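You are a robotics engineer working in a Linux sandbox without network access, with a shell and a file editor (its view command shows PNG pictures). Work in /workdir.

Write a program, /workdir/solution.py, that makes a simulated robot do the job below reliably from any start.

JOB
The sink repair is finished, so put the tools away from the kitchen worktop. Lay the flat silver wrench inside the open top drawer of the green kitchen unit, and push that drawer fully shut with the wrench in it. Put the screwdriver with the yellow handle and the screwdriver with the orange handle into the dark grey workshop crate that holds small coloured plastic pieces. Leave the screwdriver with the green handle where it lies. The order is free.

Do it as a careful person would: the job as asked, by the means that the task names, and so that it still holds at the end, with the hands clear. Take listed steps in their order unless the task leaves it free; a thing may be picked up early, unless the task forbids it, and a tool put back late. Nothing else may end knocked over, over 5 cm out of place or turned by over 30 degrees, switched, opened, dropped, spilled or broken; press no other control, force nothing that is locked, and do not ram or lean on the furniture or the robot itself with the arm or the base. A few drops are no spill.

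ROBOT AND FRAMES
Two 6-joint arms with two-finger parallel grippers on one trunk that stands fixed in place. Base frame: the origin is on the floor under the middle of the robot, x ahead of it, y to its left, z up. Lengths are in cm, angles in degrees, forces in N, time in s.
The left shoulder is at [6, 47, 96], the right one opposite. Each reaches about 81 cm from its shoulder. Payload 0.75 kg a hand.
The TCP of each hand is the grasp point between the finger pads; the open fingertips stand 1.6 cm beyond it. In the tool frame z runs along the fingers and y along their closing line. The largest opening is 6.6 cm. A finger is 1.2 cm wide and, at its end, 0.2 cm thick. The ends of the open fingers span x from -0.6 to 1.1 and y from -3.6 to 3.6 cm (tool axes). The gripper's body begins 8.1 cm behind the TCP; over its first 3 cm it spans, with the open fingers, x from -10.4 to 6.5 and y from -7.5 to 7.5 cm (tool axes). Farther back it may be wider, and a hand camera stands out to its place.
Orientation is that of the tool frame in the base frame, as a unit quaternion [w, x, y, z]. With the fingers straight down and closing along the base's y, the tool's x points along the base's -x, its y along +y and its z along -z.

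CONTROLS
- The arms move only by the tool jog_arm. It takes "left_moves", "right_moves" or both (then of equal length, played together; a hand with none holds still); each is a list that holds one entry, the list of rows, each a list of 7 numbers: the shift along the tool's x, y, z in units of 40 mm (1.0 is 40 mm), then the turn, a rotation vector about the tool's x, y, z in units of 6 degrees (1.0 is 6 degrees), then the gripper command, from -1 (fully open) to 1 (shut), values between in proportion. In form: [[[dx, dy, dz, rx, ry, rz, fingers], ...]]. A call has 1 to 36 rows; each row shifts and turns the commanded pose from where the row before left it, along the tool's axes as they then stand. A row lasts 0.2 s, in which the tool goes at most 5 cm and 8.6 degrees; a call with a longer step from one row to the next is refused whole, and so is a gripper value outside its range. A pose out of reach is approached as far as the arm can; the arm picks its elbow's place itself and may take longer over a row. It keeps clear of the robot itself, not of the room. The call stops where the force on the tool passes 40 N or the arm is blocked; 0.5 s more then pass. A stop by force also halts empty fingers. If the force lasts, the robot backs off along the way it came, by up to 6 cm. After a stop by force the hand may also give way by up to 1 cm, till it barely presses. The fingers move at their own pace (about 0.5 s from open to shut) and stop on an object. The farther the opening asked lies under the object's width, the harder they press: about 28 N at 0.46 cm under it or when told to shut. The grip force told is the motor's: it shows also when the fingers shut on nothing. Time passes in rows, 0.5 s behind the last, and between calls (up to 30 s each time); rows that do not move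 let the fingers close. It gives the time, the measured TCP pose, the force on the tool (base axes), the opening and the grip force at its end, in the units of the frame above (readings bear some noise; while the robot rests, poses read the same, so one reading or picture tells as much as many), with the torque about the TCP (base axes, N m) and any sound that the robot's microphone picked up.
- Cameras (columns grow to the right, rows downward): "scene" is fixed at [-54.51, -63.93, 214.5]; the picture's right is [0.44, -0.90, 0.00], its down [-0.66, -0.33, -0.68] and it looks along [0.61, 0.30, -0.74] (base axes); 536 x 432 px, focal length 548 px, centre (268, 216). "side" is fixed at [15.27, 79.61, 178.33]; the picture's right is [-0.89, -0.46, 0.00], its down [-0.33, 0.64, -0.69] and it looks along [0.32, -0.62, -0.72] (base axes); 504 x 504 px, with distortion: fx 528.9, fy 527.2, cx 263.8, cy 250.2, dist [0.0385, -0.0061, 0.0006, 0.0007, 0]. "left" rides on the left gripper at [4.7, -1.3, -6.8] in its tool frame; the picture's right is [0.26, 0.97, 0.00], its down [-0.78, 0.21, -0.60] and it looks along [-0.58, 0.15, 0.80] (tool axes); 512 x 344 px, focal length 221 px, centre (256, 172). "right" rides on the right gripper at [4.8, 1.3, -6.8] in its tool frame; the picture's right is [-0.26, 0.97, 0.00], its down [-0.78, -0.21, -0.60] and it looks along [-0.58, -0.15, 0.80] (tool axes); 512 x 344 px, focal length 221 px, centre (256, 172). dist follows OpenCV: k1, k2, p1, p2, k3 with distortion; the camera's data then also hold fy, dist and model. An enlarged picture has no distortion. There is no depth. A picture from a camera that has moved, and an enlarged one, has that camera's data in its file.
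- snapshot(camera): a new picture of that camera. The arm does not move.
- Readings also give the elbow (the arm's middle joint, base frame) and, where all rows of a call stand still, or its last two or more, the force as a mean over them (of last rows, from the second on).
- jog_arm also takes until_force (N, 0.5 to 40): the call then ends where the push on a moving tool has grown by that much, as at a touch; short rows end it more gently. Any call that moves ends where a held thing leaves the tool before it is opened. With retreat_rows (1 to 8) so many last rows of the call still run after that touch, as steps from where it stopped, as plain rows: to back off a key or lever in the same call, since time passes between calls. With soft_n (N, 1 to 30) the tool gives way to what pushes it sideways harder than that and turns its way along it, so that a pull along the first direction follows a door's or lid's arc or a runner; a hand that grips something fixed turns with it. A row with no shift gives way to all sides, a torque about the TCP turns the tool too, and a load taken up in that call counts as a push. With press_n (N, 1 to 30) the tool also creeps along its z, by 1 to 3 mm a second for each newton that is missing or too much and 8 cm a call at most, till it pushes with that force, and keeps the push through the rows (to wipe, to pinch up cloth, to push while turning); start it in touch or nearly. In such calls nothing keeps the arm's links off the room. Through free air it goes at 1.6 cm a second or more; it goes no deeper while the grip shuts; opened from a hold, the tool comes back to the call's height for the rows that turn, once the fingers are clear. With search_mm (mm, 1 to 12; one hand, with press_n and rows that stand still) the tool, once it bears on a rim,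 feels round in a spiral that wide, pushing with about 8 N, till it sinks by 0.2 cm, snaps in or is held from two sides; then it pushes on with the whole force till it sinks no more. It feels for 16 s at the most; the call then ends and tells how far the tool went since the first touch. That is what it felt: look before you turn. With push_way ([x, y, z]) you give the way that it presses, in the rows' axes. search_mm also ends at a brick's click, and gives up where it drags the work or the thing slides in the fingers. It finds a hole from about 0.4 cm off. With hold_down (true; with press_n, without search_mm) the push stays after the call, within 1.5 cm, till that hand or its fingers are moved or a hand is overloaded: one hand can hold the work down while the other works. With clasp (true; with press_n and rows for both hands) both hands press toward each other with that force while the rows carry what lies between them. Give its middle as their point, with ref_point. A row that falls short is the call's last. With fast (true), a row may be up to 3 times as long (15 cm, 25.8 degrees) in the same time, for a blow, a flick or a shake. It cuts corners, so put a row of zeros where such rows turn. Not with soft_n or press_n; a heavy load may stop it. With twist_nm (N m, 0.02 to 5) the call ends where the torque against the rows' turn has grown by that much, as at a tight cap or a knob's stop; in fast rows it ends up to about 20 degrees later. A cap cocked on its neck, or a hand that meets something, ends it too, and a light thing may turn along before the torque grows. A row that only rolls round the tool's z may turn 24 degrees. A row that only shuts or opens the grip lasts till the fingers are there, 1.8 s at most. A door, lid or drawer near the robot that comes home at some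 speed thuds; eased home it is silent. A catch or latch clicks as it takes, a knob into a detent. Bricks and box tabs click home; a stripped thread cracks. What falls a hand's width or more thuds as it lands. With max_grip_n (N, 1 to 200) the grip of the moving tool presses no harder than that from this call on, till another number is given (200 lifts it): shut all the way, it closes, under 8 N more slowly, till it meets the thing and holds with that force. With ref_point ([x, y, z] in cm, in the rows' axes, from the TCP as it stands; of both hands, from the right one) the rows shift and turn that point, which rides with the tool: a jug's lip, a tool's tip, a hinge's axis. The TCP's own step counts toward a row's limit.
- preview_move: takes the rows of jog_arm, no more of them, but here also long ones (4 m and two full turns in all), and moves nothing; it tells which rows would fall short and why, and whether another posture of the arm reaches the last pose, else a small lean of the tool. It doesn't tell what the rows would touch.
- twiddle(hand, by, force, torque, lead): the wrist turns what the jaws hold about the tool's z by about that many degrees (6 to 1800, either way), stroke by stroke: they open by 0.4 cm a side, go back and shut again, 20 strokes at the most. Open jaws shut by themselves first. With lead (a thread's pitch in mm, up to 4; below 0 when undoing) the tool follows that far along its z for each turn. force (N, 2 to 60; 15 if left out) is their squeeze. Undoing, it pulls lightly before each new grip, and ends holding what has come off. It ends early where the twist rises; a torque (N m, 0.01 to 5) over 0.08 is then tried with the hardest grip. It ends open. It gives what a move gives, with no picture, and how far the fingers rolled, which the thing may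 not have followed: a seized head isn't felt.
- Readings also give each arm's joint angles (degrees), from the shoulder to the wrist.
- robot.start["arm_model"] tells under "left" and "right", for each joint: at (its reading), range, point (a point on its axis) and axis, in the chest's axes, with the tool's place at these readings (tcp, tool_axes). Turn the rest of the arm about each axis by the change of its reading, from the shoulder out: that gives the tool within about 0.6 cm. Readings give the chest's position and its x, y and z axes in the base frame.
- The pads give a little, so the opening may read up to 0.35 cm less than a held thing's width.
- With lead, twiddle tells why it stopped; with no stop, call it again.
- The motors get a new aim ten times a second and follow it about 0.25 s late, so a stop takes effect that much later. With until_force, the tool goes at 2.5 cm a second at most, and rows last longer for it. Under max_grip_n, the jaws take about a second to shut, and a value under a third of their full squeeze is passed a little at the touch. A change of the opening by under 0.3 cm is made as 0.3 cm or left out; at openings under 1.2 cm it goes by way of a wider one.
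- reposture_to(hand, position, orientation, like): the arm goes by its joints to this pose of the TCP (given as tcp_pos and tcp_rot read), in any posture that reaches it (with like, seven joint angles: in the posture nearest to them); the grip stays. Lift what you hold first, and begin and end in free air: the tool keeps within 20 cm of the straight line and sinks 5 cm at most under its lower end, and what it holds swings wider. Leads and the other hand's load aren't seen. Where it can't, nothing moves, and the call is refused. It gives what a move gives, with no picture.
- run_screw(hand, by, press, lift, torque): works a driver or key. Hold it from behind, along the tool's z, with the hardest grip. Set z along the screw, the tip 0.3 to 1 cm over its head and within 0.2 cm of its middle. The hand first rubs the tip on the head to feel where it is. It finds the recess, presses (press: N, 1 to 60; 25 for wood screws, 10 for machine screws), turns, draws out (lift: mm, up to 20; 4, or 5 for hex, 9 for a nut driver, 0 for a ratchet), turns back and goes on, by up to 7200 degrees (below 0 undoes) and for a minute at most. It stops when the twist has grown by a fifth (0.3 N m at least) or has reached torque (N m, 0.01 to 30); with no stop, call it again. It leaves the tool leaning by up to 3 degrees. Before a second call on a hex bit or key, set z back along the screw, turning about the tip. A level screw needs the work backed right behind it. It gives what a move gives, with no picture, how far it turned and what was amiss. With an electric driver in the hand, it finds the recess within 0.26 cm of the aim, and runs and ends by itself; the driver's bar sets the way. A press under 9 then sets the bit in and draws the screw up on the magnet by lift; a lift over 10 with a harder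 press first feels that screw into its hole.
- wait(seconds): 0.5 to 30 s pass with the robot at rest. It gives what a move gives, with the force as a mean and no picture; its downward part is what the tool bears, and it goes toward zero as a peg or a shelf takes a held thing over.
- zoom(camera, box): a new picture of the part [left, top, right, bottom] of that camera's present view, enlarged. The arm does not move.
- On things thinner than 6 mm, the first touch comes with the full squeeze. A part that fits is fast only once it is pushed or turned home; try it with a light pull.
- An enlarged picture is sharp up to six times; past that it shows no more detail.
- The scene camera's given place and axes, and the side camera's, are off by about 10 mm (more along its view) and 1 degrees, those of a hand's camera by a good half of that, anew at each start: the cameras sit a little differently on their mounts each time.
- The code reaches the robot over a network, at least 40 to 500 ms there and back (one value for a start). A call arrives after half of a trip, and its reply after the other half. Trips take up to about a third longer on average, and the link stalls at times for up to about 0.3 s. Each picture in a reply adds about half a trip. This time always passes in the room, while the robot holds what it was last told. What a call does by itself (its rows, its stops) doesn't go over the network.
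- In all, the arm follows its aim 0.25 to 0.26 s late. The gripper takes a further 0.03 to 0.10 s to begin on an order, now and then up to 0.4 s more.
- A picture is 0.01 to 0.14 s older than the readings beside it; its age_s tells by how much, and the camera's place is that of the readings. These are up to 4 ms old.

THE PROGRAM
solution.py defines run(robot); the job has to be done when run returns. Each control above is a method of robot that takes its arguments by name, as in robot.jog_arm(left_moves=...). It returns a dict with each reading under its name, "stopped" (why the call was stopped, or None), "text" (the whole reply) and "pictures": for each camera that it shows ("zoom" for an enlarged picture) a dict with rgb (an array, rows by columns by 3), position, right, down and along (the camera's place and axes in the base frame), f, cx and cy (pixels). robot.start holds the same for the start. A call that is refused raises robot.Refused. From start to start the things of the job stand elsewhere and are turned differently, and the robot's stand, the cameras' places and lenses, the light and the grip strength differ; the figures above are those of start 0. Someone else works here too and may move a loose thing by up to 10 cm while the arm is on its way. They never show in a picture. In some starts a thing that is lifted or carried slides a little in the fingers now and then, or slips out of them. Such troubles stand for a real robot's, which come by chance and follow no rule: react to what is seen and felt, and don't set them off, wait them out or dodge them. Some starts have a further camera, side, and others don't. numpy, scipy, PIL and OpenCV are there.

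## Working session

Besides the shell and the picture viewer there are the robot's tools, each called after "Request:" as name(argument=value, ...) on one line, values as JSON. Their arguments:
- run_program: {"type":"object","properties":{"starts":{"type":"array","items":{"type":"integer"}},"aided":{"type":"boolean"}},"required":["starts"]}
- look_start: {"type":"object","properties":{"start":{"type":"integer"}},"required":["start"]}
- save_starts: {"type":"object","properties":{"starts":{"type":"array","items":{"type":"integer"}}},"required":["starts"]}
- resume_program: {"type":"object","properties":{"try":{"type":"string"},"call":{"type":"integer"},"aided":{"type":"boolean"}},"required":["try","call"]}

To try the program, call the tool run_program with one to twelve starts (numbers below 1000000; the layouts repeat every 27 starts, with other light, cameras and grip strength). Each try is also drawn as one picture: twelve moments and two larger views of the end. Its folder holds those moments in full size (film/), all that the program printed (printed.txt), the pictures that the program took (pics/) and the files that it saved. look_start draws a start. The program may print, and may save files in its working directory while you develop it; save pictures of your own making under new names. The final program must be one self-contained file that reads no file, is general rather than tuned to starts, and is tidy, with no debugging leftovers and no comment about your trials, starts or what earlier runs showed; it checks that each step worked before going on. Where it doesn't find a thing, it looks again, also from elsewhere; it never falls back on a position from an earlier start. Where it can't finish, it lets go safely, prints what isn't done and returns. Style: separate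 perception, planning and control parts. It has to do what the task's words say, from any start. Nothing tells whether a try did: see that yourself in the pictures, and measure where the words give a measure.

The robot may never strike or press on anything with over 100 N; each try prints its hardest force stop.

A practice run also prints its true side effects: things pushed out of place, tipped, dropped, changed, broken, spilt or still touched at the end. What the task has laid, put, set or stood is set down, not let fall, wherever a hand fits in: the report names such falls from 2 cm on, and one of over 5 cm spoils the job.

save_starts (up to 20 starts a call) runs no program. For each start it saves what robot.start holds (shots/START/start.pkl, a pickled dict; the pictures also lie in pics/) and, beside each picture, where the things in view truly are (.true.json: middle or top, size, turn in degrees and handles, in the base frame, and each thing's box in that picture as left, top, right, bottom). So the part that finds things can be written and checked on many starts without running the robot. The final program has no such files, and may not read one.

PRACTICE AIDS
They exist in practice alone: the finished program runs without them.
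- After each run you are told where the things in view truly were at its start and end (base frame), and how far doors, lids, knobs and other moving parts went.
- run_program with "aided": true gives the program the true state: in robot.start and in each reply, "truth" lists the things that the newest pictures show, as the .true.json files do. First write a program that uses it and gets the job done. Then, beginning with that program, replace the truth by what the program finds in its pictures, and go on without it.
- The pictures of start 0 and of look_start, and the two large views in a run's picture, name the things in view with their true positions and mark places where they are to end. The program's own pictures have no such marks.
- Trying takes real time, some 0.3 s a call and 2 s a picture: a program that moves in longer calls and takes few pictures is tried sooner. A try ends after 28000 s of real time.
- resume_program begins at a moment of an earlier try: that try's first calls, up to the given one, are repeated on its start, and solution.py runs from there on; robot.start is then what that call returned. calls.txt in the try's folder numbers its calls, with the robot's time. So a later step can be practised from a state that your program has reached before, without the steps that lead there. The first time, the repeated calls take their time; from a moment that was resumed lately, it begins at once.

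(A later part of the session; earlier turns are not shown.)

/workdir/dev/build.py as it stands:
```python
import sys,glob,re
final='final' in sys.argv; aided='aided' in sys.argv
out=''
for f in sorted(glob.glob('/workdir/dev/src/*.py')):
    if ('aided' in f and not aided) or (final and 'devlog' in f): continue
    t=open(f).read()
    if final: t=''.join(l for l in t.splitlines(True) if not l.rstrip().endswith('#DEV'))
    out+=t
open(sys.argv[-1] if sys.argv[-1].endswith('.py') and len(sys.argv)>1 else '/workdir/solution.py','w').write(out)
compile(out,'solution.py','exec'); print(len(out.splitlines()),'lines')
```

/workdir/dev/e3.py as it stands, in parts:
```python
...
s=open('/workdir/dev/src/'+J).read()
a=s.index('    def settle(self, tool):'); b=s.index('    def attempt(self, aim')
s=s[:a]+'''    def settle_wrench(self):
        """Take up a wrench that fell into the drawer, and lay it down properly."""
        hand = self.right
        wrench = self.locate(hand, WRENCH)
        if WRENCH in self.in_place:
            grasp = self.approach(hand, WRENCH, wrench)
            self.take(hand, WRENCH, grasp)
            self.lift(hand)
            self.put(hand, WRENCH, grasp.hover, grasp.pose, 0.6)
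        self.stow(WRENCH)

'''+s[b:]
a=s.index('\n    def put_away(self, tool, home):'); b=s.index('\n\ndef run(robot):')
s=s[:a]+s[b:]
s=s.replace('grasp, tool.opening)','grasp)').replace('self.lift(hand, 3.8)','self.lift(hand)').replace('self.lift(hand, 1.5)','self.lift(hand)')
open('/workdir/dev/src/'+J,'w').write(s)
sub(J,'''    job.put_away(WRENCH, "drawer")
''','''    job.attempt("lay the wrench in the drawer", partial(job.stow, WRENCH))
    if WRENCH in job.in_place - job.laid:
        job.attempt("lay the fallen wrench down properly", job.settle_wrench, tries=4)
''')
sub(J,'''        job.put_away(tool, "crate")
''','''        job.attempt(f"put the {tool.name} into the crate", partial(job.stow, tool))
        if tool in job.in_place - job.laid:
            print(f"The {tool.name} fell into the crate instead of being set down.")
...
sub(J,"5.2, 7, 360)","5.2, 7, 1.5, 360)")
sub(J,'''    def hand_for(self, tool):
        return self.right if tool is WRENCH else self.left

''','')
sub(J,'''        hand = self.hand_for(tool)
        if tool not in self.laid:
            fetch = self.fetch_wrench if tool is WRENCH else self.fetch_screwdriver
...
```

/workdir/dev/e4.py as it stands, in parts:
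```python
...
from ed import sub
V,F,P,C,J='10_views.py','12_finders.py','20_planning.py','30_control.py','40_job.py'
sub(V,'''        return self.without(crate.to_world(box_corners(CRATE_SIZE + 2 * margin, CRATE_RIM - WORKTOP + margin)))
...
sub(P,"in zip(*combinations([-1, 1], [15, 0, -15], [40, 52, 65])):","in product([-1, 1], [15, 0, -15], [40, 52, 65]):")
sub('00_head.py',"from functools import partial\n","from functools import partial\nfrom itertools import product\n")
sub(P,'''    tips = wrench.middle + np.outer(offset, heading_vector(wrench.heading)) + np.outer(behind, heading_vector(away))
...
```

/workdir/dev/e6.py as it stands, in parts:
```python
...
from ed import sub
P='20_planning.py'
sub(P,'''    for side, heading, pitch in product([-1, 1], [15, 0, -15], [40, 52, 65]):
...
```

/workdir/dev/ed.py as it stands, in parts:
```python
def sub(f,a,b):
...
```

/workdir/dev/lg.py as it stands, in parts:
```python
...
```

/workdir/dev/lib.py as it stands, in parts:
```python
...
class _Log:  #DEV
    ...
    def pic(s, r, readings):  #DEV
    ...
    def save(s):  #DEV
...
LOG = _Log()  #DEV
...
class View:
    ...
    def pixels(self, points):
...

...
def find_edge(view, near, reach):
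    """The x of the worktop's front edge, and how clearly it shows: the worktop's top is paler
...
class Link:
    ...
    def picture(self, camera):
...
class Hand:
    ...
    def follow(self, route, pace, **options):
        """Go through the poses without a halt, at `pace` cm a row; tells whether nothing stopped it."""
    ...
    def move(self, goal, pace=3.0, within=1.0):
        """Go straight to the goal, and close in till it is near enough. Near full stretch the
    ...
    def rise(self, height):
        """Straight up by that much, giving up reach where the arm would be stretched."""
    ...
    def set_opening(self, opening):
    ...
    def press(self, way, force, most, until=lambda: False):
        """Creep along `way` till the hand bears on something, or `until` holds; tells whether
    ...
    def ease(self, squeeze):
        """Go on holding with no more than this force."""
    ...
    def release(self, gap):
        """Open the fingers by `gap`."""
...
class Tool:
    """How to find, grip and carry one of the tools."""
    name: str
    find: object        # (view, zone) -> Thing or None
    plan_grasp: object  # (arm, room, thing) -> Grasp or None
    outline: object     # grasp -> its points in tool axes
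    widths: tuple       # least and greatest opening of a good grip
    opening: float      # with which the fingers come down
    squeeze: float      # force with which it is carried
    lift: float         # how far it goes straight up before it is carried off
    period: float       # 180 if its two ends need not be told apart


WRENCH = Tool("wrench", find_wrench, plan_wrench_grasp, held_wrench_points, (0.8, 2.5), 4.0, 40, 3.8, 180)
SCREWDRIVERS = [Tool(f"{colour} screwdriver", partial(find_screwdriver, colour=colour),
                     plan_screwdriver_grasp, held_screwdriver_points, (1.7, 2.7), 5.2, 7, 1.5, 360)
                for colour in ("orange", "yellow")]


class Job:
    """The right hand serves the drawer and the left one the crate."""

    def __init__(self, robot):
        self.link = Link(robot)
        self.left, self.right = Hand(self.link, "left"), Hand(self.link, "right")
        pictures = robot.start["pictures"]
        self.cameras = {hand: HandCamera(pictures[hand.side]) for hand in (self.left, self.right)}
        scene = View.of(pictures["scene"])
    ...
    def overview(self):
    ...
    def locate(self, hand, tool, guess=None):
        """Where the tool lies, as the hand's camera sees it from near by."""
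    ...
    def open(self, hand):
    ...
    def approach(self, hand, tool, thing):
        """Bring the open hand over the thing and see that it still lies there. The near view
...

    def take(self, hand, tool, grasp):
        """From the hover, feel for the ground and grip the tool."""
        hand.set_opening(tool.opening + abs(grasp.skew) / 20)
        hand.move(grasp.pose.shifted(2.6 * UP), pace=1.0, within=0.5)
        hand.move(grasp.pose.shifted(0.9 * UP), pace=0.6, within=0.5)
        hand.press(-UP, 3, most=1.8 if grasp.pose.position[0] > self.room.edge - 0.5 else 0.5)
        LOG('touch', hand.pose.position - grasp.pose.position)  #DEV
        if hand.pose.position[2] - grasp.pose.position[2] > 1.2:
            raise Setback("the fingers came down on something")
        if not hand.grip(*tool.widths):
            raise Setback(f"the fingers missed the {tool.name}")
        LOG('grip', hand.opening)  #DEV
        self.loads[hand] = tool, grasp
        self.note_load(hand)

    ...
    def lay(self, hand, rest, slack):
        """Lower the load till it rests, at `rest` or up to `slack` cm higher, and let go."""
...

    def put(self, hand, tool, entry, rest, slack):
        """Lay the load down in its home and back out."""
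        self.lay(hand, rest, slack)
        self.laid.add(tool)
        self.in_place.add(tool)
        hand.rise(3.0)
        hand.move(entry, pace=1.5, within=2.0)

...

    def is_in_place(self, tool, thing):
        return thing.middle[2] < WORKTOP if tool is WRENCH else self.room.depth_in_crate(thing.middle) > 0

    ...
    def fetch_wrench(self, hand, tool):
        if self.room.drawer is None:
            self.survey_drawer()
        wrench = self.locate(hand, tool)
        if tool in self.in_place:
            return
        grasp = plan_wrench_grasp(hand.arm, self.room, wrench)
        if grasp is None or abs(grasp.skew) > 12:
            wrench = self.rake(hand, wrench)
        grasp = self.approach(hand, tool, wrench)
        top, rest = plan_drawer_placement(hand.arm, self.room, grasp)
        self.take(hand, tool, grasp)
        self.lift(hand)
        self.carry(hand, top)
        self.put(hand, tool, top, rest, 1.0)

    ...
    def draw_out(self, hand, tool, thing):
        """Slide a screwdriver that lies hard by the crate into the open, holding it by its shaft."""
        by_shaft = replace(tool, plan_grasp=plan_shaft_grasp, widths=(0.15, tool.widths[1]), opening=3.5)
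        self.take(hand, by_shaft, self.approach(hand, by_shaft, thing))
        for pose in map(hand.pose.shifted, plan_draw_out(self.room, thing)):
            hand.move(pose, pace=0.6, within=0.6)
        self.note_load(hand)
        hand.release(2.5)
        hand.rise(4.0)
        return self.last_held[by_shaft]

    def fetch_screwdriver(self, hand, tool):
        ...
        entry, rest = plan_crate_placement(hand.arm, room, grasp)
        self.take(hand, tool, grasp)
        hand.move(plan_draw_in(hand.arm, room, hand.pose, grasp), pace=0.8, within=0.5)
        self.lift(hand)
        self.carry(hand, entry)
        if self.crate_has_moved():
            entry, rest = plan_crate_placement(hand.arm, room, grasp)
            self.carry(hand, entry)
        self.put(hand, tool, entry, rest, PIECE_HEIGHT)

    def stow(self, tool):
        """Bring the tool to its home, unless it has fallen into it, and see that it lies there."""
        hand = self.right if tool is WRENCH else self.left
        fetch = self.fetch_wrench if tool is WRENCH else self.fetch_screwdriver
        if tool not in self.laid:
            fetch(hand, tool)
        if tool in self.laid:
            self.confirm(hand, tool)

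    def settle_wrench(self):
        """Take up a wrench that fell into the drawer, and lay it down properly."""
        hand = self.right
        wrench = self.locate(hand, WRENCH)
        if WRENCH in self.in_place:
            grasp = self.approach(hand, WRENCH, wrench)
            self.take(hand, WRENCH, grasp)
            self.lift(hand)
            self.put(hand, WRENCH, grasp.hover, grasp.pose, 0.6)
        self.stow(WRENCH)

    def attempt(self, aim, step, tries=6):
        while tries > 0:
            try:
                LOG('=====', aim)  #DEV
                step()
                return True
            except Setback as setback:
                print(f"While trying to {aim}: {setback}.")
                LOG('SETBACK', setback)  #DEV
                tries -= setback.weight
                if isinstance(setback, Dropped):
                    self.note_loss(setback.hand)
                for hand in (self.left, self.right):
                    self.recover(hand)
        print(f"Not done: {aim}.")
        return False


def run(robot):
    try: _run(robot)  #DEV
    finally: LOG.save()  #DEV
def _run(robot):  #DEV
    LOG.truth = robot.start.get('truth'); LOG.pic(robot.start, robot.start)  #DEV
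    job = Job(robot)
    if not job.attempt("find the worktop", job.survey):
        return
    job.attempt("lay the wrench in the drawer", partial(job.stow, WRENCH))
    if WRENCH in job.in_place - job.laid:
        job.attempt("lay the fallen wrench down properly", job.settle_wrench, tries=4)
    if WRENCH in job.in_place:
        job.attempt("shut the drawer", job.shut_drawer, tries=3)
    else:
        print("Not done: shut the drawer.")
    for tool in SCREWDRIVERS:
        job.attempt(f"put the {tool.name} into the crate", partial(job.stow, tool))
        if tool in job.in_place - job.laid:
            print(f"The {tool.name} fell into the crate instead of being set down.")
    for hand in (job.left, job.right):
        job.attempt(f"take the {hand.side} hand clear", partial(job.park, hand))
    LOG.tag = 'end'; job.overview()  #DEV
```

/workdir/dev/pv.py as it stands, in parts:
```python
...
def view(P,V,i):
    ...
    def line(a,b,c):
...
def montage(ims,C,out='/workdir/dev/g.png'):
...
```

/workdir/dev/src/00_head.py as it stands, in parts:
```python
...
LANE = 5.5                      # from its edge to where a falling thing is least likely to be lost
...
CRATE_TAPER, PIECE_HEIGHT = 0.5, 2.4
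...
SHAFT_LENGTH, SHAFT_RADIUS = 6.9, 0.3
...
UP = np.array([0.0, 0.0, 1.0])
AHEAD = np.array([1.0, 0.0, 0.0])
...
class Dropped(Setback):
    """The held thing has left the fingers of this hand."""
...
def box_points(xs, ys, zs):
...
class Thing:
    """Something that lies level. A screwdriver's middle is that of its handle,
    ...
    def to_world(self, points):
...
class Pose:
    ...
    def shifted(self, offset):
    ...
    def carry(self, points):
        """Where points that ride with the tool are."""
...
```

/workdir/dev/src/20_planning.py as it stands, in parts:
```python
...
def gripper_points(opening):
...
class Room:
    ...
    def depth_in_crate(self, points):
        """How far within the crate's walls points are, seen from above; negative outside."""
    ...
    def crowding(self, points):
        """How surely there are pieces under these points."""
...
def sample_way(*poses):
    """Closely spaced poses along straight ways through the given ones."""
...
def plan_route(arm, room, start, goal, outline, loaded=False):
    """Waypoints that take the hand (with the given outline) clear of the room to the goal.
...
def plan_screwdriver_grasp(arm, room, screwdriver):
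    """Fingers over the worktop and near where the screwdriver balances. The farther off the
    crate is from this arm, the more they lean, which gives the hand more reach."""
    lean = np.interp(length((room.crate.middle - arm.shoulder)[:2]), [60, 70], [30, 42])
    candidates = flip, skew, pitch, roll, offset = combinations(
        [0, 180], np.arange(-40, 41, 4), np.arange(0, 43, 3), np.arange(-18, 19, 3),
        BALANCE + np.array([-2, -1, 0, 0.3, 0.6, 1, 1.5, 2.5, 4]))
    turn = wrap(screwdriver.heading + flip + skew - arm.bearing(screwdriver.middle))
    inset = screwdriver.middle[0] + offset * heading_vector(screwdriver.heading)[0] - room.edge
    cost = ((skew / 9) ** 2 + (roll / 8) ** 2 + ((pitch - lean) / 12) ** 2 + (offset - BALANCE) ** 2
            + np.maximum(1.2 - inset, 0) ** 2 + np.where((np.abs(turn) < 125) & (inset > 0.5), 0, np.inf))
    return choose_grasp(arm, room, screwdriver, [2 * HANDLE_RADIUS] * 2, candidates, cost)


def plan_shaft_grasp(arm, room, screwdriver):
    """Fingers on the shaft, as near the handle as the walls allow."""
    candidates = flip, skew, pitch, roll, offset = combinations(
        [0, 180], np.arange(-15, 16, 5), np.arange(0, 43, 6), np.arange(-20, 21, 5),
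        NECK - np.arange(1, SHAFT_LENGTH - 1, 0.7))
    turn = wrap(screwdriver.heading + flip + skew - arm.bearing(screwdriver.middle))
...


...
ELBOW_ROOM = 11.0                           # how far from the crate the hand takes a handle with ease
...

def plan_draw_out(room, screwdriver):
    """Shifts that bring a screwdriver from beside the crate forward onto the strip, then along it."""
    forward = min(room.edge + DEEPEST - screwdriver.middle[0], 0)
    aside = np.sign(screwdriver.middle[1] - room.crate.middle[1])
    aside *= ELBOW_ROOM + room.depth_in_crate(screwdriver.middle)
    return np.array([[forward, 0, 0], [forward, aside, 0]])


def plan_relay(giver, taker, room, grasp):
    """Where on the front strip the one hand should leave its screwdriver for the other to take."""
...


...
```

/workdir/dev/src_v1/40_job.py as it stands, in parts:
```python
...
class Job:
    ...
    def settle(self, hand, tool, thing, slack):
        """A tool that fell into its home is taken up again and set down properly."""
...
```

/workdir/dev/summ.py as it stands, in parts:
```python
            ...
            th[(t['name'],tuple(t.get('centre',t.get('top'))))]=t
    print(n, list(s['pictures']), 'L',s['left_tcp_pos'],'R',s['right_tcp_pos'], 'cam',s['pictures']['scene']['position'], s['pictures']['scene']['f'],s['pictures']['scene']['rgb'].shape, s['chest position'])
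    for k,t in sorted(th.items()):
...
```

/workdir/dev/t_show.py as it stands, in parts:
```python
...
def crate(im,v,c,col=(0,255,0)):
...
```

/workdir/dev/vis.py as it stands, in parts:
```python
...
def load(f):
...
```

```bash
cd /workdir && grep -v "^  view" runs/037_start268/log.txt | sed -n 8,50p | cut -c1-220;  python3 - <<'E'
import sys; sys.path.insert(0,'dev'); import pv
P,V=pv.load('37/268')
for i,p in enumerate(P[:14]): print(i,p[0],list(p[1]),end=' | ')
E
```

```text
    jog 195.40 l 14  [53.09, 41.98, 110.66] F [-20.3, 2.4, -12.6] w 6.58 g0 res 5.4 
search orange screwdriver [65. 40. 91.] None 0.36
    jog 198.40 l 5  [60.72, 53.21, 107.92] F [-22.4, -2.9, -9.1] w 6.58 g0 res 4.8 
search orange screwdriver [76.31 55.51 91.  ] None 0.49
    jog 201.30 l 3  [58.92, 45.33, 108.11] F [24.1, -0.7, 8.5] w 6.58 g0 res 6.2 
    jog 203.90 l 9  [49.56, 21.65, 110.46] F [-16.7, 9.8, -10.0] w 6.58 g0 res 6.5 
    jog 205.10 l 2  [50.36, 20.95, 109.32] F [-17.3, 9.7, -10.9] w 6.58 g0 res 5.9 
    jog 208.40 l 6  [51.18, 36.41, 111.98] F [-11.4, 2.7, -11.5] w 6.58 g0 res 4.4 
search orange screwdriver [62.8 14.1 91. ] Thing(middle=array([62.38, 37.25, 92.08]), heading=np.float64(4.3670816358401225), score=np.float64(0.6881345510482788)) 0.40
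grasp orange screwdriver Thing(middle=array([62.38, 37.25, 92.08]), heading=np.float64(4.3670816358401225), score=np.float64(0.6881345510482788)) pitch 30.00 skew 0.00 cost 0.50 [54.45 36.64 92.69]
    jog 212.30 l 6  [53.38, 36.87, 97.14] F [12.6, -2.2, 1.7] w 6.58 g0 res 17.3 
hover saw Thing(middle=array([62.4 , 37.5 , 92.08]), heading=np.float64(4.417076128907382), score=np.float64(0.6645517267732538)) [0.04 0.24 0.  ] 0.66
    jog 214.10 l 1  [53.37, 36.79, 97.07] F [11.2, -2.3, 1.8] w 3.47 g0 res 17.4 
    jog 215.50 l 3  [54.0, 36.79, 96.31] F [-14.7, 3.1, -1.5] w 3.47 g0 res 17.2 
    jog 216.60 l 1  [54.45, 36.92, 95.68] F [-14.3, 3.0, -0.5] w 3.47 g0 res 17.0 
    jog 218.00 l 3  [54.9, 36.88, 94.5] F [-5.4, 1.4, 2.7] w 3.47 g0 res 17.2 
    jog 219.20 l 2  [54.71, 36.9, 94.12] F [3.4, 0.7, 5.0] w 3.47 g0 res 17.3 
    jog 220.70 l 3 {'press_n': 3} [54.55, 36.92, 93.48] F [3.0, -0.5, 6.9] w 3.47 g0 res 17.6 
touch [0.12 0.04 0.39]
    jog 221.90 l 1  [54.6, 36.86, 93.4] F [4.7, -1.0, 7.2] w 1.74 g30 res 17.7 
    jog 223.10 l 2  [54.62, 36.86, 93.4] F [3.5, -1.0, 6.7] w 1.74 g30 res 17.7 
grip 1.74
    jog 224.90 l 5  [52.0, 36.8, 92.44] F [14.2, -3.3, 1.0] w 1.74 g30 res 19.9 
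    jog 226.10 l 2  [51.77, 36.87, 92.67] F [16.7, -5.7, -2.6] w 1.74 g30 res 20.1 
    jog 227.30 l 2  [51.81, 36.86, 93.45] F [13.0, -4.7, -3.9] w 1.74 g30 res 20.2 
    jog 231.30 l 16  [51.63, 28.17, 94.61] F [-13.1, 8.3, -1.7] w 1.74 g30 res 17.4 
    jog 232.70 l 3  [52.15, 27.89, 93.48] F [-14.8, 8.7, -2.5] w 1.74 g30 res 16.7 
    jog 234.30 l 1  [52.18, 27.87, 93.49] F [-1.5, 0.8, 0.8] w 4.24 g0 res 16.7 
    jog 235.50 l 2  [52.18, 27.86, 93.49] F [-0.1, 0.5, -0.2] w 4.24 g0 res 16.6 ['heard: thud, thud']
    jog 237.40 l 5  [51.97, 27.78, 95.76] F [-1.4, 0.2, -8.8] w 4.24 g0 res 15.4 
    jog 238.80 l 3  [52.32, 27.81, 97.36] F [-0.4, 1.0, -9.0] w 4.24 g0 res 15.0 
    jog 240.00 l 1  [52.33, 27.76, 97.45] F [1.5, -1.2, -7.7] w 6.59 g0 res 14.9 
    jog 242.10 l 6  [48.23, 32.56, 114.2] F [-17.9, 4.3, -13.2] w 6.59 g0 res 5.8 
    jog 243.50 l 3  [48.82, 32.53, 112.67] F [-17.2, 4.4, -11.5] w 6.59 g0 res 5.7 
search orange screwdriver [60.07 28.59 92.56] None 0.42
    jog 246.40 l 4  [53.2, 41.42, 111.08] F [-17.3, 1.8, -8.7] w 6.59 g0 res 4.9 
search orange screwdriver [65. 40. 91.] None 0.35
    jog 249.60 l 5  [60.56, 53.4, 107.95] F [-18.8, -2.4, -8.1] w 6.59 g0 res 5.3 
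search orange screwdriver [76.31 55.51 91.  ] None 0.46
    jog 252.30 l 3  [58.97, 45.65, 108.26] F [23.1, 0.2, 7.6] w 6.59 g0 res 6.4 
    jog 254.90 l 9  [50.99, 21.34, 110.34] F [-17.9, 10.0, -11.9] w 6.59 g0 res 5.3 
    jog 256.10 l 2  [51.17, 20.96, 109.43] F [-15.5, 8.1, -7.4] w 6.59 g0 res 5.1 
search orange screwdriver [63.8 14.1 91. ] None 0.18
0 survey ['scene'] | 1 survey ['left'] | 2 survey ['right'] | 3 survey ['scene'] | 4 locate orange screwdriver ['scene'] | 5 locate orange screwdriver ['left'] | 6 locate orange screwdriver ['left'] | 7 locate orange screwdriver ['left'] | 8 locate orange screwdriver ['left'] | 9 hover orange screwdriver ['left'] | 10 locate orange screwdriver ['left'] | 11 locate orange screwdriver ['left'] | 12 locate orange screwdriver ['left'] | 13 locate orange screwdriver ['left'] | 
```

```bash
cd /workdir && python3 dev/pv.py 37/268:8,9,10; ls runs/037_start268 runs/037_start268/film; python3 - <<'E'
import sys; sys.path.insert(0,'dev'); import pv, lib as S, numpy as np, cv2
P,V=pv.load('37/268'); ims=[]
for i in (8,9):
    v=pv.view(P,V,i); print(i,S.find_edge(v,55.,3.5))
    im=v.rgb.copy()
    T=S.Thing(np.array([62.38,37.25,92.08]),4.37)
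    for s in (4.5,-4.5,-6.6,-13.5):
        q=v.pixels(T.to_world(np.array([[s,-2,0],[s,2,0.]]))); cv2.line(im,tuple(np.int32(q[0])),tuple(np.int32(q[1])),(0,255,255),1)
    q=v.pixels(np.array([[55,25,91],[55,45,91.]])); cv2.line(im,tuple(np.int32(q[0])),tuple(np.int32(q[1])),(255,0,255),1)
    ims.append(cv2.resize(im,None,fx=1.5,fy=1.5))
pv.montage(ims,2)
E
```

```text
runs/037_start268:
calls.txt
film
film.png
log.txt
pics
pics.pkl
printed.txt
solution.py

runs/037_start268/film:
00_0s.png
01_28s.png
02_52s.png
03_95s.png
04_121s.png
05_155s.png
06_173s.png
07_201s.png
08_252s.png
09_328s.png
10_410s.png
11_474s.png
8 (np.float64(55.80000000000006), np.float64(0.6526370363526539))
9 (np.float64(55.70000000000006), np.float64(0.6169992451457172))
```

View /workdir/dev/g.png

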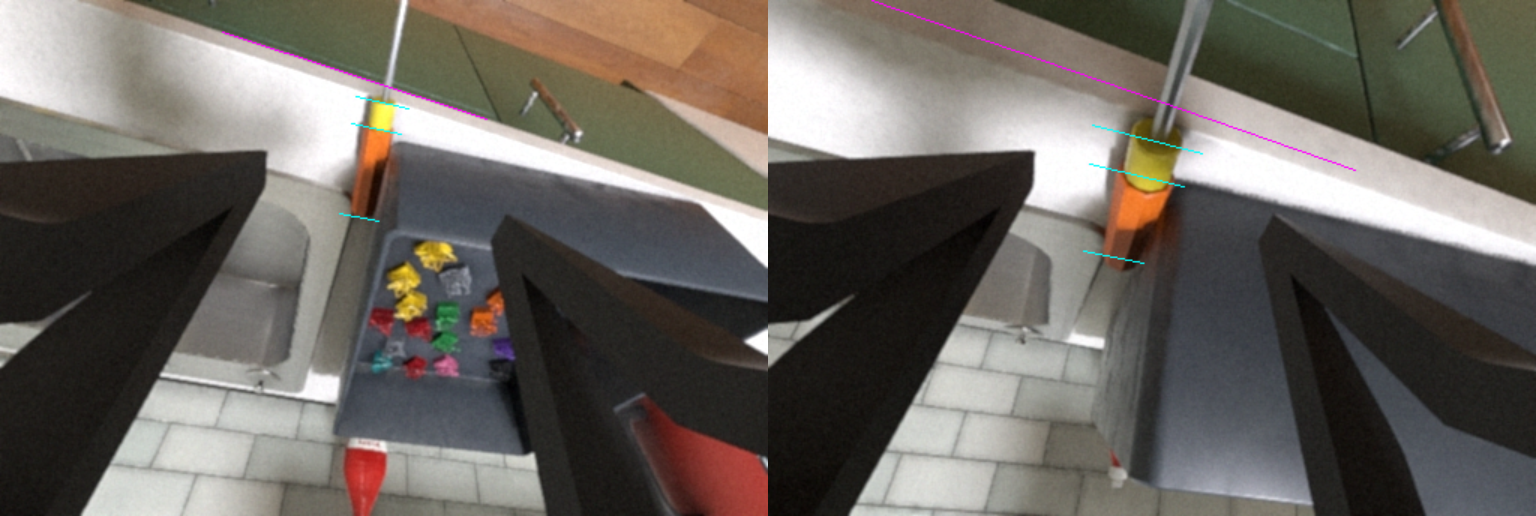

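```bash
cd /workdir && cat > /tmp/e1.py <<'E'
import sys; sys.path.insert(0,'/workdir/dev')
from ed import sub
H='00_head.py';P='20_planning.py'; J='40_job.py'
sub(P,'''    """Fingers on the shaft, as near the handle as the walls allow."""''','''    """Fingers on the shaft, well clear of the collar."""''')
sub(P,'NECK - np.arange(1, SHAFT_LENGTH - 1, 0.7))','NECK - np.arange(2.6, SHAFT_LENGTH - 1, 0.7))')
s=open('/workdir/dev/src/'+P).read()
a=s.index('def plan_draw_out'); b=s.index('def plan_relay')
s=s[:a]+'''def plan_draw_out(room, screwdriver):
    """Shifts that take a screwdriver from beside the crate over the sink's rim and along the strip."""
    inward = np.clip(room.edge + LANE + 1 - screwdriver.middle[0], -4, 2)
    aside = np.sign(screwdriver.middle[1] - room.crate.middle[1])
    aside *= ELBOW_ROOM + room.depth_in_crate(screwdriver.middle)
    return np.array([[0, 0, 1.3], [inward, aside, 1.3], [inward, aside, 0.2]])


'''+s[b:]
open('/workdir/dev/src/'+P,'w').write(s)
sub(J,'widths=(0.15, tool.widths[1])','widths=(0.15, 1.2)')
sub(J,'"""Slide a screwdriver that lies hard by','"""Shift a screwdriver that lies hard by')
sub(J,'''            hand.move(pose, pace=0.6, within=0.6)
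''','''            hand.move(pose, pace=0.6, within=0.6)
            LOG.tag = 'draw'; self.link.picture('scene'); self.link.picture('left')  #DEV
''')
E
python3 /tmp/e1.py; python3 dev/build.py dev/lib.py;python3 dev/exp.py dev/x_res.py
```

```text
1922 lines
```

Request:
resume_program(try="033_start268", call=97)

```text
start 268: the program ran to its end; ended at 317 s after 93 calls; force stops 0; side effects: none; picture: runs/038_start268/film.png
truly, at the start (base frame, cm): ten millimeter wrench middle [65.5, -25.5, 91.3], turned 90.0 degrees; top kitchen unit drawer inside top [54.8, -62.8, 76.8], turned -90.0 degrees; top kitchen unit drawer middle [48.2, -62.8, 78.7], slid to 32.0 (shut 0.0, open 47.5); screwdriver middle [52.0, 4.7, 92.1], turned 82.0 degrees; scrap crate middle [76.7, 54.9, 97.0], turned 5.0 degrees; screwdriver middle [52.0, 25.7, 92.1], turned 82.0 degrees; failed print middle [63.4, 44.4, 92.6], turned 84.0 degrees; failed print middle [63.3, 53.6, 92.6], turned 165.0 degrees; failed print middle [61.9, 60.2, 92.6], turned 88.0 degrees; failed print middle [60.5, 64.7, 92.6], turned 1.0 degrees; failed print middle [66.3, 57.9, 92.6], turned 9.0 degrees; failed print middle [68.0, 45.9, 92.6], turned -36.0 degrees
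truly, at the end (base frame, cm): top kitchen unit drawer middle [80.2, -62.8, 78.7], slid to 0.0 (shut 0.0, open 47.5); screwdriver middle [52.0, 4.7, 92.1], turned 82.0 degrees; scrap crate middle [76.7, 55.0, 97.0], turned 5.0 degrees; screwdriver middle [71.1, 51.1, 94.9], turned 106.0 degrees
truly, parts that move: top kitchen unit drawer slides from 0 (shut) to 475 (open) mm: 320 at the start, 0 to 320 on the way, 0 at the end
```

```bash
cd /workdir && python3 dev/lg.py 38 268 | cut -c1-150;  python3 - <<'E'
import sys; sys.path.insert(0,'dev'); import pv, cv2, numpy as np
P,V=pv.load('38/268'); ims=[]
for i,p in enumerate(P):
    if p[0]=='draw' and 'left' in p[1]: ims.append(p[1]['left']['rgb'])
for i,p in enumerate(P):
    if p[0]=='draw' and 'scene' in p[1]: ims.append(cv2.resize(p[1]['scene']['rgb'][170:342,150:406],(512,344)))
pv.montage(ims,3)
E
```

```text
0 ===== find the worktop
1 survey 54.80 0.76 [76.2 , 55.57, 91. ]), h(5.05), s(1.06))
8 ===== put the orange into the crate
11 search orange [65. 40. 91.] None 0.43
14 search orange [76.2 55.57 91. ] None 0.48
22 search orange [62.8 14.1 91. ] [62.22, 37.44, 92.08]), h(3.76), s(0.65)) 0.46
23 grasp orange [62.22, 37.44, 92.08]), h(3.76), s(0.65)) pitch 30.00 skew 0.00 cost 1.30 [52.7 36.81 92.69]
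26 hover saw [62.41, 37.51, 92.08]), h(4.41), s(0.70)) [0.19 0.06 0. ] 0.71
33 touch [-0.05 0.08 0.21]
36 grip 0.46
51 search orange [62.2 28.2 92.63] [62. , 28.21, 92.08]), h(4.64), s(0.84)) 0.47
52 twin [61.37, 28.57, 92.08]), h(3.97), s(0.81)) 0.81
53 scene error [-0.63 0.37 0. ] [[76.79, 55.19, 91. ]), h(4.62), s(1.05)), [76.82, 55.19, 91. ]), h(4.94), s(1.06))]
56 hand crate [76.86, 53.96, 91. ]), h(4.91), s(0.78))
57 grasp orange [62. , 28.21, 92.08]), h(4.64), s(0.84)) pitch 42.00 skew 0.00 cost 0.00 [60.45 28.08 92.59]
61 hover saw [62.16, 28.61, 92.08]), h(5.03), s(0.88)) [0.19 0.4 0. ] 0.88
62 crate placement 19.38 [ 71.51 52.65 108.94] [74.5 52.91 93.63] 1.73 2.40 fall 2.65 raised 6 roll -16 crowding 5.82
73 touch [ 0.02 -0.08 -0.28]
76 grip 2.11
81 carry [ 61.99 40.96 112.94] [ 71.51 52.65 108.94]
91 laid [ 0.46 -0.03 2.05]
101 check [76.51, 53.15, 95.03]), h(13.85), s1.0) [77.74, 52.48, 93.78]), h(14.46), s(0.65)) 0.65
102 ===== take the left hand clear
104 ===== take the right hand clear
```

View /workdir/dev/g.png

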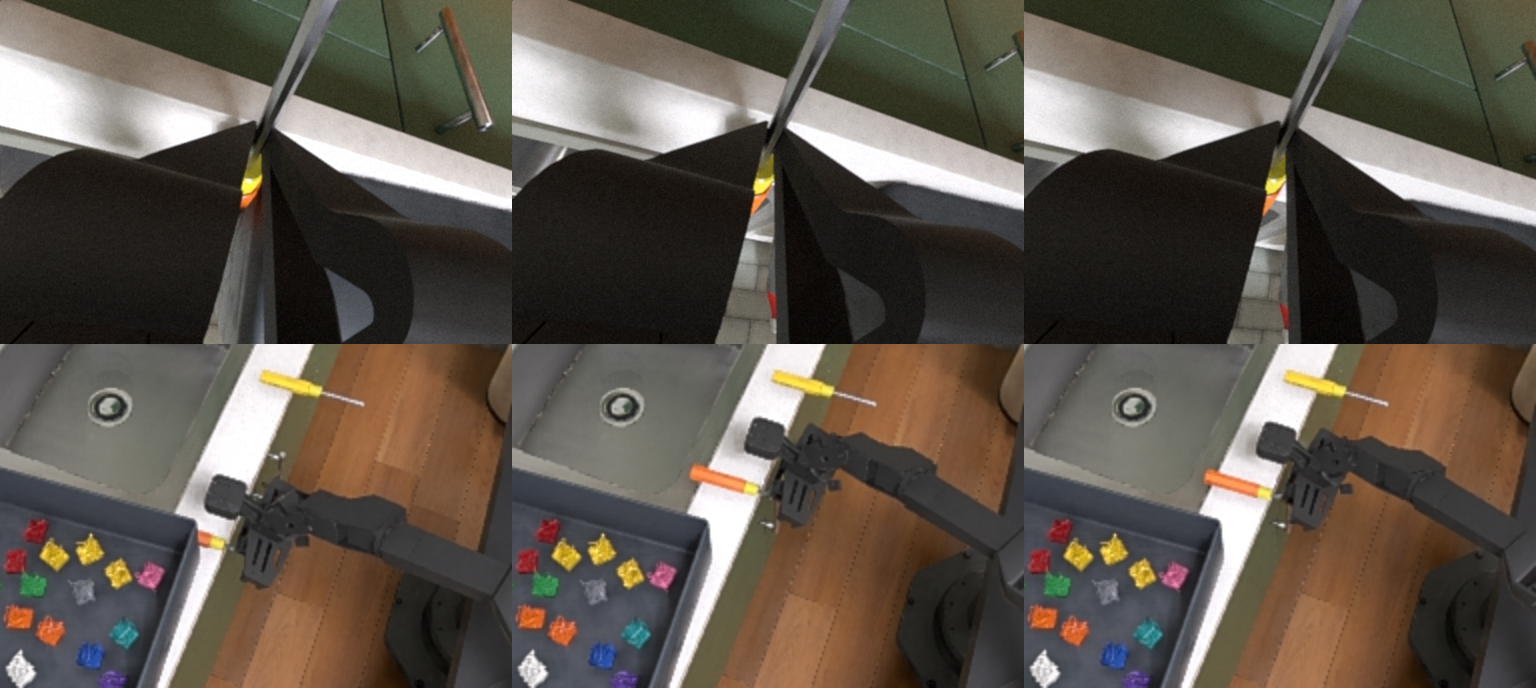

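```bash
cd /workdir && cp -r dev/src dev/src_v3 && cat > /tmp/e1.py <<'E'
import sys; sys.path.insert(0,'/workdir/dev')
from ed import sub
H='00_head.py';P='20_planning.py'; J='40_job.py'
sub(J,'''            LOG.tag = 'draw'; self.link.picture('scene'); self.link.picture('left')  #DEV
''','')
s=open('/workdir/dev/src/'+J).read()
a=s.index('    name: str'); b=s.index('class Job')
s=s[:a]+'''    name: str
    find: object            # (view, zone) -> Thing or None
    plan_grasp: object      # (arm, room, thing) -> Grasp or None
    plan_placement: object  # (arm, room, grasp) -> poses over its home and in it
    outline: object         # grasp -> its points in tool axes
    widths: tuple           # least and greatest opening of a good grip
    opening: float          # with which the fingers come down
    squeeze: float          # force with which it is carried
    lift: float             # how far it goes straight up before it is carried off
    slack: float            # how far over its home's floor it may come to rest
    period: float           # 180 if its two ends need not be told apart


WRENCH = Tool("wrench", find_wrench, plan_wrench_grasp, plan_drawer_placement, held_wrench_points,
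              widths=(0.8, 2.5), opening=4.0, squeeze=40, lift=3.8, slack=1.0, period=180)
SCREWDRIVERS = [
    Tool(f"{colour} screwdriver", partial(find_screwdriver, colour=colour), plan_screwdriver_grasp,
         plan_crate_placement, held_screwdriver_points,
         widths=(1.7, 2.7), opening=5.2, squeeze=7, lift=1.5, slack=PIECE_HEIGHT, period=360)
    for colour in ("orange", "yellow")]


'''+s[b:]
a=s.index('    def settle_wrench'); b=s.index('    def attempt')
s=s[:a]+'''    def settle(self, tool):
        """Take up a tool that fell into its home, and lay it down properly."""
        hand = self.hand_for(tool)
        thing = self.locate(hand, tool)
        if tool in self.in_place and tool not in self.laid:
            grasp = self.approach(hand, tool, thing)
            entry, rest = tool.plan_placement(hand.arm, self.room, grasp)
            self.take(hand, tool, grasp, among_pieces=tool is not WRENCH)
            hand.ease(tool.squeeze)
            hand.rise(3.8)
            self.carry(hand, rest.shifted((tool.slack + 3) * UP))
            self.put(hand, tool, entry, rest)
        self.stow(tool)

'''+s[b:]
a=s.index('    job.attempt("lay the wrench in the drawer"'); b=s.index('    for hand in (job.left, job.right):\n        job.attempt(f"take the')
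s=s[:a]+'''    job.put_away(WRENCH, "drawer")
    if WRENCH in job.in_place:
        job.attempt("shut the drawer", job.shut_drawer, tries=3)
    else:
        print("Not done: shut the drawer.")
    for tool in SCREWDRIVERS:
        job.put_away(tool, "crate")
'''+s[b:]
open('/workdir/dev/src/'+J,'w').write(s)
sub(J,'''        print(f"Not done: {aim}.")
        return False
''','''        print(f"Not done: {aim}.")
        return False

    def put_away(self, tool, home):
        self.attempt(f"put the {tool.name} into the {home}", partial(self.stow, tool))
        if tool in self.in_place - self.laid:
            print(f"The {tool.name} fell into the {home} instead of being set down.")
            self.attempt(f"lay the fallen {tool.name} down properly", partial(self.settle, tool), tries=4)
''')
sub(J,'''        hand = self.right if tool is WRENCH else self.left
        fetch =''','''        hand = self.hand_for(tool)
        fetch =''')
sub(J,'''    def is_in_place(self, tool, thing):''','''    def hand_for(self, tool):
        return self.right if tool is WRENCH else self.left

    def is_in_place(self, tool, thing):''')
sub(J,'''    def put(self, hand, tool, entry, rest, slack):
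        """Lay the load down in its home and back out."""
        self.lay(hand, rest, slack)''','''    def put(self, hand, tool, entry, rest):
        """Lay the load down in its home and back out."""
        self.lay(hand, rest, tool.slack)''')
sub(J,'self.put(hand, tool, top, rest, 1.0)','self.put(hand, tool, top, rest)')
sub(J,'self.put(hand, tool, entry, rest, PIECE_HEIGHT)','self.put(hand, tool, entry, rest)')
sub(J,'''    def take(self, hand, tool, grasp):
        """From the hover, feel for the ground and grip the tool."""
        hand.set_opening(tool.opening + abs(grasp.skew) / 20)
        hand.move(grasp.pose.shifted(2.6 * UP), pace=1.0, within=0.5)
        hand.move(grasp.pose.shifted(0.9 * UP), pace=0.6, within=0.5)
        hand.press(-UP, 3, most=1.8 if grasp.pose.position[0] > self.room.edge - 0.5 else 0.5)
        LOG('touch', hand.pose.position - grasp.pose.position)  #DEV
        if hand.pose.position[2] - grasp.pose.position[2] > 1.2:
''','''    def take(self, hand, tool, grasp, among_pieces=False):
        """From the hover, feel for the ground and grip the tool."""
        unevenness = PIECE_HEIGHT / 2 * among_pieces
        over_ground = grasp.pose.position[0] > self.room.edge - 0.5 or tool is WRENCH
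        hand.set_opening(tool.opening + abs(grasp.skew) / 20 - unevenness)
        hand.move(grasp.pose.shifted(2.6 * UP), pace=1.0, within=0.5)
        hand.move(grasp.pose.shifted((0.9 + unevenness) * UP), pace=0.6, within=0.5)
        hand.press(-UP, 3, most=1.8 + 2 * unevenness if over_ground else 0.5)
        LOG('touch', hand.pose.position - grasp.pose.position)  #DEV
        if hand.pose.position[2] - grasp.pose.position[2] > 1.2 + unevenness:
''')
sub(P,'''            + np.maximum(1.2 - inset, 0) ** 2 + np.where((np.abs(turn) < 125) & (inset > 0.5), 0, np.inf))
''','''            + np.maximum(1.2 - inset, 0) ** 2 + np.where((np.abs(turn) < 125) & (inset > 0.5), 0, np.inf))
    if room.depth_in_crate(screwdriver.middle) > 0:
        beside = box_points([-0.6, 0.6], [-2.1, 2.1], [0.0]) + offset[:, None, None] * AHEAD
        cost += 20 * room.crowding(screwdriver.to_world(beside)).mean(-1)
''')
E
python3 /tmp/e1.py; python3 dev/build.py dev/lib.py
cat > dev/x_drop5.py <<'E'
def run(robot):
    LOG.truth = None; LOG.pic(robot.start, robot.start)
    try: _run(robot)
    finally: LOG.save()
def _run(robot):
    job = Job(robot)
    rng = np.random.default_rng(int(abs(robot.start['left_tcp_pos'][1]) * 1000) + int(robot.start['pictures']['scene']['rgb'].sum()))
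    done=set(); carry=job.carry
    def carry2(hand, goal):
        tool, grasp = job.loads[hand]
        if tool in done: return carry(hand, goal)
        done.add(tool)
        outline = np.vstack([gripper_points(hand.opening), tool.outline(grasp)])
        route = plan_route(hand.arm, job.room, hand.pose, goal, outline, loaded=True)
        legs = [hand.pose] + route + [goal.shifted(-6 * UP)]
        opts = []
        for i in range(len(legs) - 1):
            way = sample_way(legs[i], legs[i + 1])
            opts += [(i, way[k]) for k in range(1, len(way.position)) if job.room.depth_in_crate(way.position[k]) > 1]
        i, pose = opts[rng.integers(len(opts))]
        hand.follow(route[:i] + [pose], 2.5)
        LOG('DELIBERATE DROP', hand.pose.position, job.room.depth_in_crate(hand.pose.position))
        hand.release(1.5); raise Dropped(hand)
    job.carry=carry2
    job.attempt("find the worktop", job.survey)
    job.put_away(SCREWDRIVERS[0], "crate")
    for hand in (job.left, job.right):
        job.attempt(f"take the {hand.side} hand clear", partial(job.park, hand))
    LOG.tag = 'end'; job.overview()
E
python3 dev/exp.py dev/x_drop5.py; grep -n "class Clutter" -A32 dev/src/12_finders.py
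```

```text
1939 lines
257:class Clutter:
258-    """How surely each place on the crate's floor is taken; 0.5 where no view shows it."""
259-
260-    CELL = 0.25
261-
262-    def __init__(self, *sightings):
263-        """Each sighting is a view and the crate as it shows there; the later ones prevail."""
264-        cells = [np.arange(-size / 2, size / 2, self.CELL) for size in CRATE_SIZE]
265-        along, across = np.meshgrid(*cells, indexing="ij")
266-        self.map = np.full(along.shape, 0.5)
267-        for view, crate in sightings:
268-            points = crate.to_world(np.stack([along, across, np.full(along.shape, 1.5)], axis=-1))
269-            sight = view.position - points
270-            at_rim = crate.to_own(points + sight * (CRATE_RIM - points[..., 2:]) / sight[..., 2:])
271-            dark, shown = view.sample(darkness(view), points)
272-            odd = np.abs(dark - ndimage.median_filter(dark, 25))
273-            taken = np.maximum(view.sample(paint(view, "any"), points)[0], ramp(odd, 0.08, 0.2))
274-            shown &= (np.abs(at_rim[..., :2]) < CRATE_SIZE / 2 - 1).all(-1)
275-            self.map[shown] = ramp(ndimage.gaussian_filter(taken, 2), 0.15, 0.5)[shown]
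276-
277-    def at(self, own_points):
278-        cells = (own_points[..., :2] + CRATE_SIZE / 2) / self.CELL
279-        return ndimage.map_coordinates(self.map, np.moveaxis(cells, -1, 0), order=0, cval=1.0)
```

Request:
run_program(starts=[0,7,13,23], aided=true)

```text
start 0: the program ran to its end; ended at 108 s after 75 calls; force stops 1, the hardest at 40 N; side effects: driver was dropped, not set down; screwdriver was let fall 9 cm into its place; picture: runs/039_start0/film.png
truly, at the start (base frame, cm): ten millimeter wrench middle [65.9, -30.6, 91.3], turned 99.0 degrees; top kitchen unit drawer inside top [54.8, -72.9, 76.8], turned -90.0 degrees; top kitchen unit drawer middle [48.2, -72.9, 78.7], slid to 32.0 (shut 0.0, open 47.5); screwdriver middle [52.0, -5.3, 92.1], turned 82.0 degrees; scrap crate middle [71.9, 42.9, 97.2], turned 85.0 degrees; screwdriver middle [52.0, 15.7, 92.1], turned 82.0 degrees; failed print middle [63.3, 41.7, 92.8], turned -126.0 degrees; failed print middle [63.3, 56.7, 92.7], turned 27.0 degrees; failed print middle [64.7, 50.6, 92.8], turned -152.0 degrees; failed print middle [64.1, 29.3, 92.9], turned 168.0 degrees
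truly, at the end (base frame, cm): ten millimeter wrench middle [65.9, -30.6, 91.3], turned 99.0 degrees; top kitchen unit drawer inside top [54.8, -72.9, 76.8], turned -90.0 degrees; top kitchen unit drawer middle [48.2, -72.9, 78.7], slid to 32.0 (shut 0.0, open 47.5); screwdriver middle [52.0, -5.3, 92.1], turned 82.0 degrees; scrap crate middle [71.9, 42.9, 97.2], turned 85.0 degrees; screwdriver middle [68.7, 51.4, 93.9], turned 117.0 degrees
truly, parts that move: top kitchen unit drawer slides from 0 (shut) to 475 (open) mm: 320 at the start, 320 to 320 on the way, 320 at the end
While trying to put the orange screwdriver into the crate: it slipped out of the fingers.
The orange screwdriver fell into the crate instead of being set down.

start 7: the program ran to its end; ended at 425 s after 271 calls; force stops 0; side effects: driver was dropped, not set down; screwdriver was let fall 17 cm into its place; picture: runs/039_start7/film.png
truly, at the start (base frame, cm): ten millimeter wrench middle [76.8, -33.7, 91.3], turned 75.0 degrees; top kitchen unit drawer inside top [49.8, -72.9, 76.8], turned -90.0 degrees; top kitchen unit drawer middle [43.2, -72.9, 78.7], slid to 32.0 (shut 0.0, open 47.5); screwdriver middle [47.0, -5.3, 92.1], turned 82.0 degrees; scrap crate middle [76.2, 43.5, 97.2], turned 173.0 degrees; screwdriver middle [47.0, 15.7, 92.1], turned 82.0 degrees; failed print middle [60.4, 48.8, 92.8], turned 146.0 degrees; failed print middle [61.5, 44.0, 92.8], turned 45.0 degrees; failed print middle [61.3, 54.1, 92.7], turned -5.0 degrees; failed print middle [62.1, 35.3, 92.9], turned 115.0 degrees; failed print middle [65.9, 52.6, 92.7], turned -2.0 degrees; failed print middle [68.5, 45.6, 92.8], turned -24.0 degrees
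truly, at the end (base frame, cm): ten millimeter wrench middle [76.8, -33.7, 91.3], turned 75.0 degrees; top kitchen unit drawer inside top [49.8, -72.9, 76.8], turned -90.0 degrees; top kitchen unit drawer middle [43.2, -72.9, 78.7], slid to 32.0 (shut 0.0, open 47.5); screwdriver middle [47.0, -5.3, 92.1], turned 82.0 degrees; scrap crate middle [76.2, 43.4, 97.2], turned 173.0 degrees; screwdriver middle [59.0, 41.3, 92.8], turned -173.0 degrees
truly, parts that move: top kitchen unit drawer slides from 0 (shut) to 475 (open) mm: 320 at the start, 320 to 320 on the way, 320 at the end; toaster cancel button slides from 0 (shut) to 2 (open) mm: -0 at the start, -0 to -0 on the way, -0 at the end
While trying to put the orange screwdriver into the crate: it slipped out of the fingers.
While trying to put the orange screwdriver into the crate: the orange screwdriver is not to be seen.
While trying to put the orange screwdriver into the crate: the orange screwdriver is not to be seen.
Not done: put the orange screwdriver into the crate.
The orange screwdriver fell into the crate instead of being set down.
While trying to lay the fallen orange screwdriver down properly: the orange screwdriver is not to be seen.
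While trying to lay the fallen orange screwdriver down properly: the orange screwdriver is not to be seen.
Not done: lay the fallen orange screwdriver down properly.

start 13: the program ran to its end; ended at 202 s after 140 calls; force stops 1, the hardest at 40 N; side effects: driver was dropped, not set down; screwdriver was let fall 11 cm into its place; picture: runs/039_start13/film.png
truly, at the start (base frame, cm): ten millimeter wrench middle [66.6, -37.9, 91.3], turned -74.0 degrees; top kitchen unit drawer inside top [54.8, -72.8, 76.8], turned -90.0 degrees; top kitchen unit drawer middle [48.2, -72.8, 78.7], slid to 32.0 (shut 0.0, open 47.5); screwdriver middle [52.0, -5.3, 92.1], turned 82.0 degrees; scrap crate middle [74.7, 48.7, 97.0], turned 1.0 degrees; screwdriver middle [52.0, 15.7, 92.1], turned 82.0 degrees; failed print middle [61.3, 48.3, 92.6], turned 161.0 degrees; failed print middle [60.3, 55.0, 92.6], turned 84.0 degrees; failed print middle [60.7, 39.2, 92.6], turned 80.0 degrees; failed print middle [59.2, 59.7, 92.6], turned -3.0 degrees; failed print middle [64.5, 52.4, 92.6], turned 5.0 degrees; failed print middle [65.4, 40.3, 92.6], turned -40.0 degrees; failed print middle [64.0, 60.0, 92.6], turned 164.0 degrees
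truly, at the end (base frame, cm): ten millimeter wrench middle [66.6, -37.9, 91.3], turned -74.0 degrees; top kitchen unit drawer inside top [54.8, -72.8, 76.8], turned -90.0 degrees; top kitchen unit drawer middle [48.2, -72.8, 78.7], slid to 32.0 (shut 0.0, open 47.5); screwdriver middle [52.0, -5.3, 92.1], turned 82.0 degrees; scrap crate middle [74.7, 48.7, 97.0], turned 1.0 degrees; screwdriver middle [66.0, 54.5, 92.6], turned 76.0 degrees; failed print middle [59.4, 60.4, 92.6], turned -34.0 degrees
truly, parts that move: top kitchen unit drawer slides from 0 (shut) to 475 (open) mm: 320 at the start, 320 to 320 on the way, 320 at the end
While trying to put the orange screwdriver into the crate: it slipped out of the fingers.
The orange screwdriver fell into the crate instead of being set down.
While trying to lay the fallen orange screwdriver down properly: it slipped out of the fingers.
While trying to lay the fallen orange screwdriver down properly: the orange screwdriver is not to be seen.
Not done: lay the fallen orange screwdriver down properly.

start 23: the program ran to its end; ended at 131 s after 92 calls; force stops 1, the hardest at 40 N; side effects: driver was dropped, not set down; screwdriver was let fall 16 cm into its place; picture: runs/039_start23/film.png
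truly, at the start (base frame, cm): ten millimeter wrench middle [68.0, -23.9, 91.3], turned 88.0 degrees; top kitchen unit drawer inside top [54.8, -62.9, 76.8], turned -90.0 degrees; top kitchen unit drawer middle [48.2, -62.9, 78.7], slid to 32.0 (shut 0.0, open 47.5); screwdriver middle [52.0, 4.7, 92.1], turned 82.0 degrees; scrap crate middle [78.4, 49.4, 97.2], turned 178.0 degrees; screwdriver middle [52.0, 25.7, 92.1], turned 82.0 degrees; failed print middle [62.2, 53.2, 92.8], turned 151.0 degrees; failed print middle [63.7, 48.5, 92.8], turned 50.0 degrees; failed print middle [62.6, 58.6, 92.7], turned 1.0 degrees; failed print middle [65.1, 39.9, 92.9], turned 120.0 degrees
truly, at the end (base frame, cm): ten millimeter wrench middle [68.0, -23.9, 91.3], turned 88.0 degrees; top kitchen unit drawer inside top [54.8, -62.9, 76.8], turned -90.0 degrees; top kitchen unit drawer middle [48.2, -62.9, 78.7], slid to 32.0 (shut 0.0, open 47.5); screwdriver middle [52.0, 4.7, 92.1], turned 82.0 degrees; scrap crate middle [78.4, 49.4, 97.2], turned 178.0 degrees; screwdriver middle [67.3, 49.1, 92.8], turned 24.0 degrees
truly, parts that move: top kitchen unit drawer slides from 0 (shut) to 475 (open) mm: 320 at the start, 320 to 320 on the way, 320 at the end
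While trying to put the orange screwdriver into the crate: it slipped out of the fingers.
The orange screwdriver fell into the crate instead of being set down.
While trying to lay the fallen orange screwdriver down properly: there is no clear way for the hand.
While trying to lay the fallen orange screwdriver down properly: the fingers missed the orange screwdriver.
While trying to lay the fallen orange screwdriver down properly: the fingers missed the orange screwdriver.
Not done: lay the fallen orange screwdriver down properly.
While trying to take the left hand clear: there is no clear way for the hand.
```

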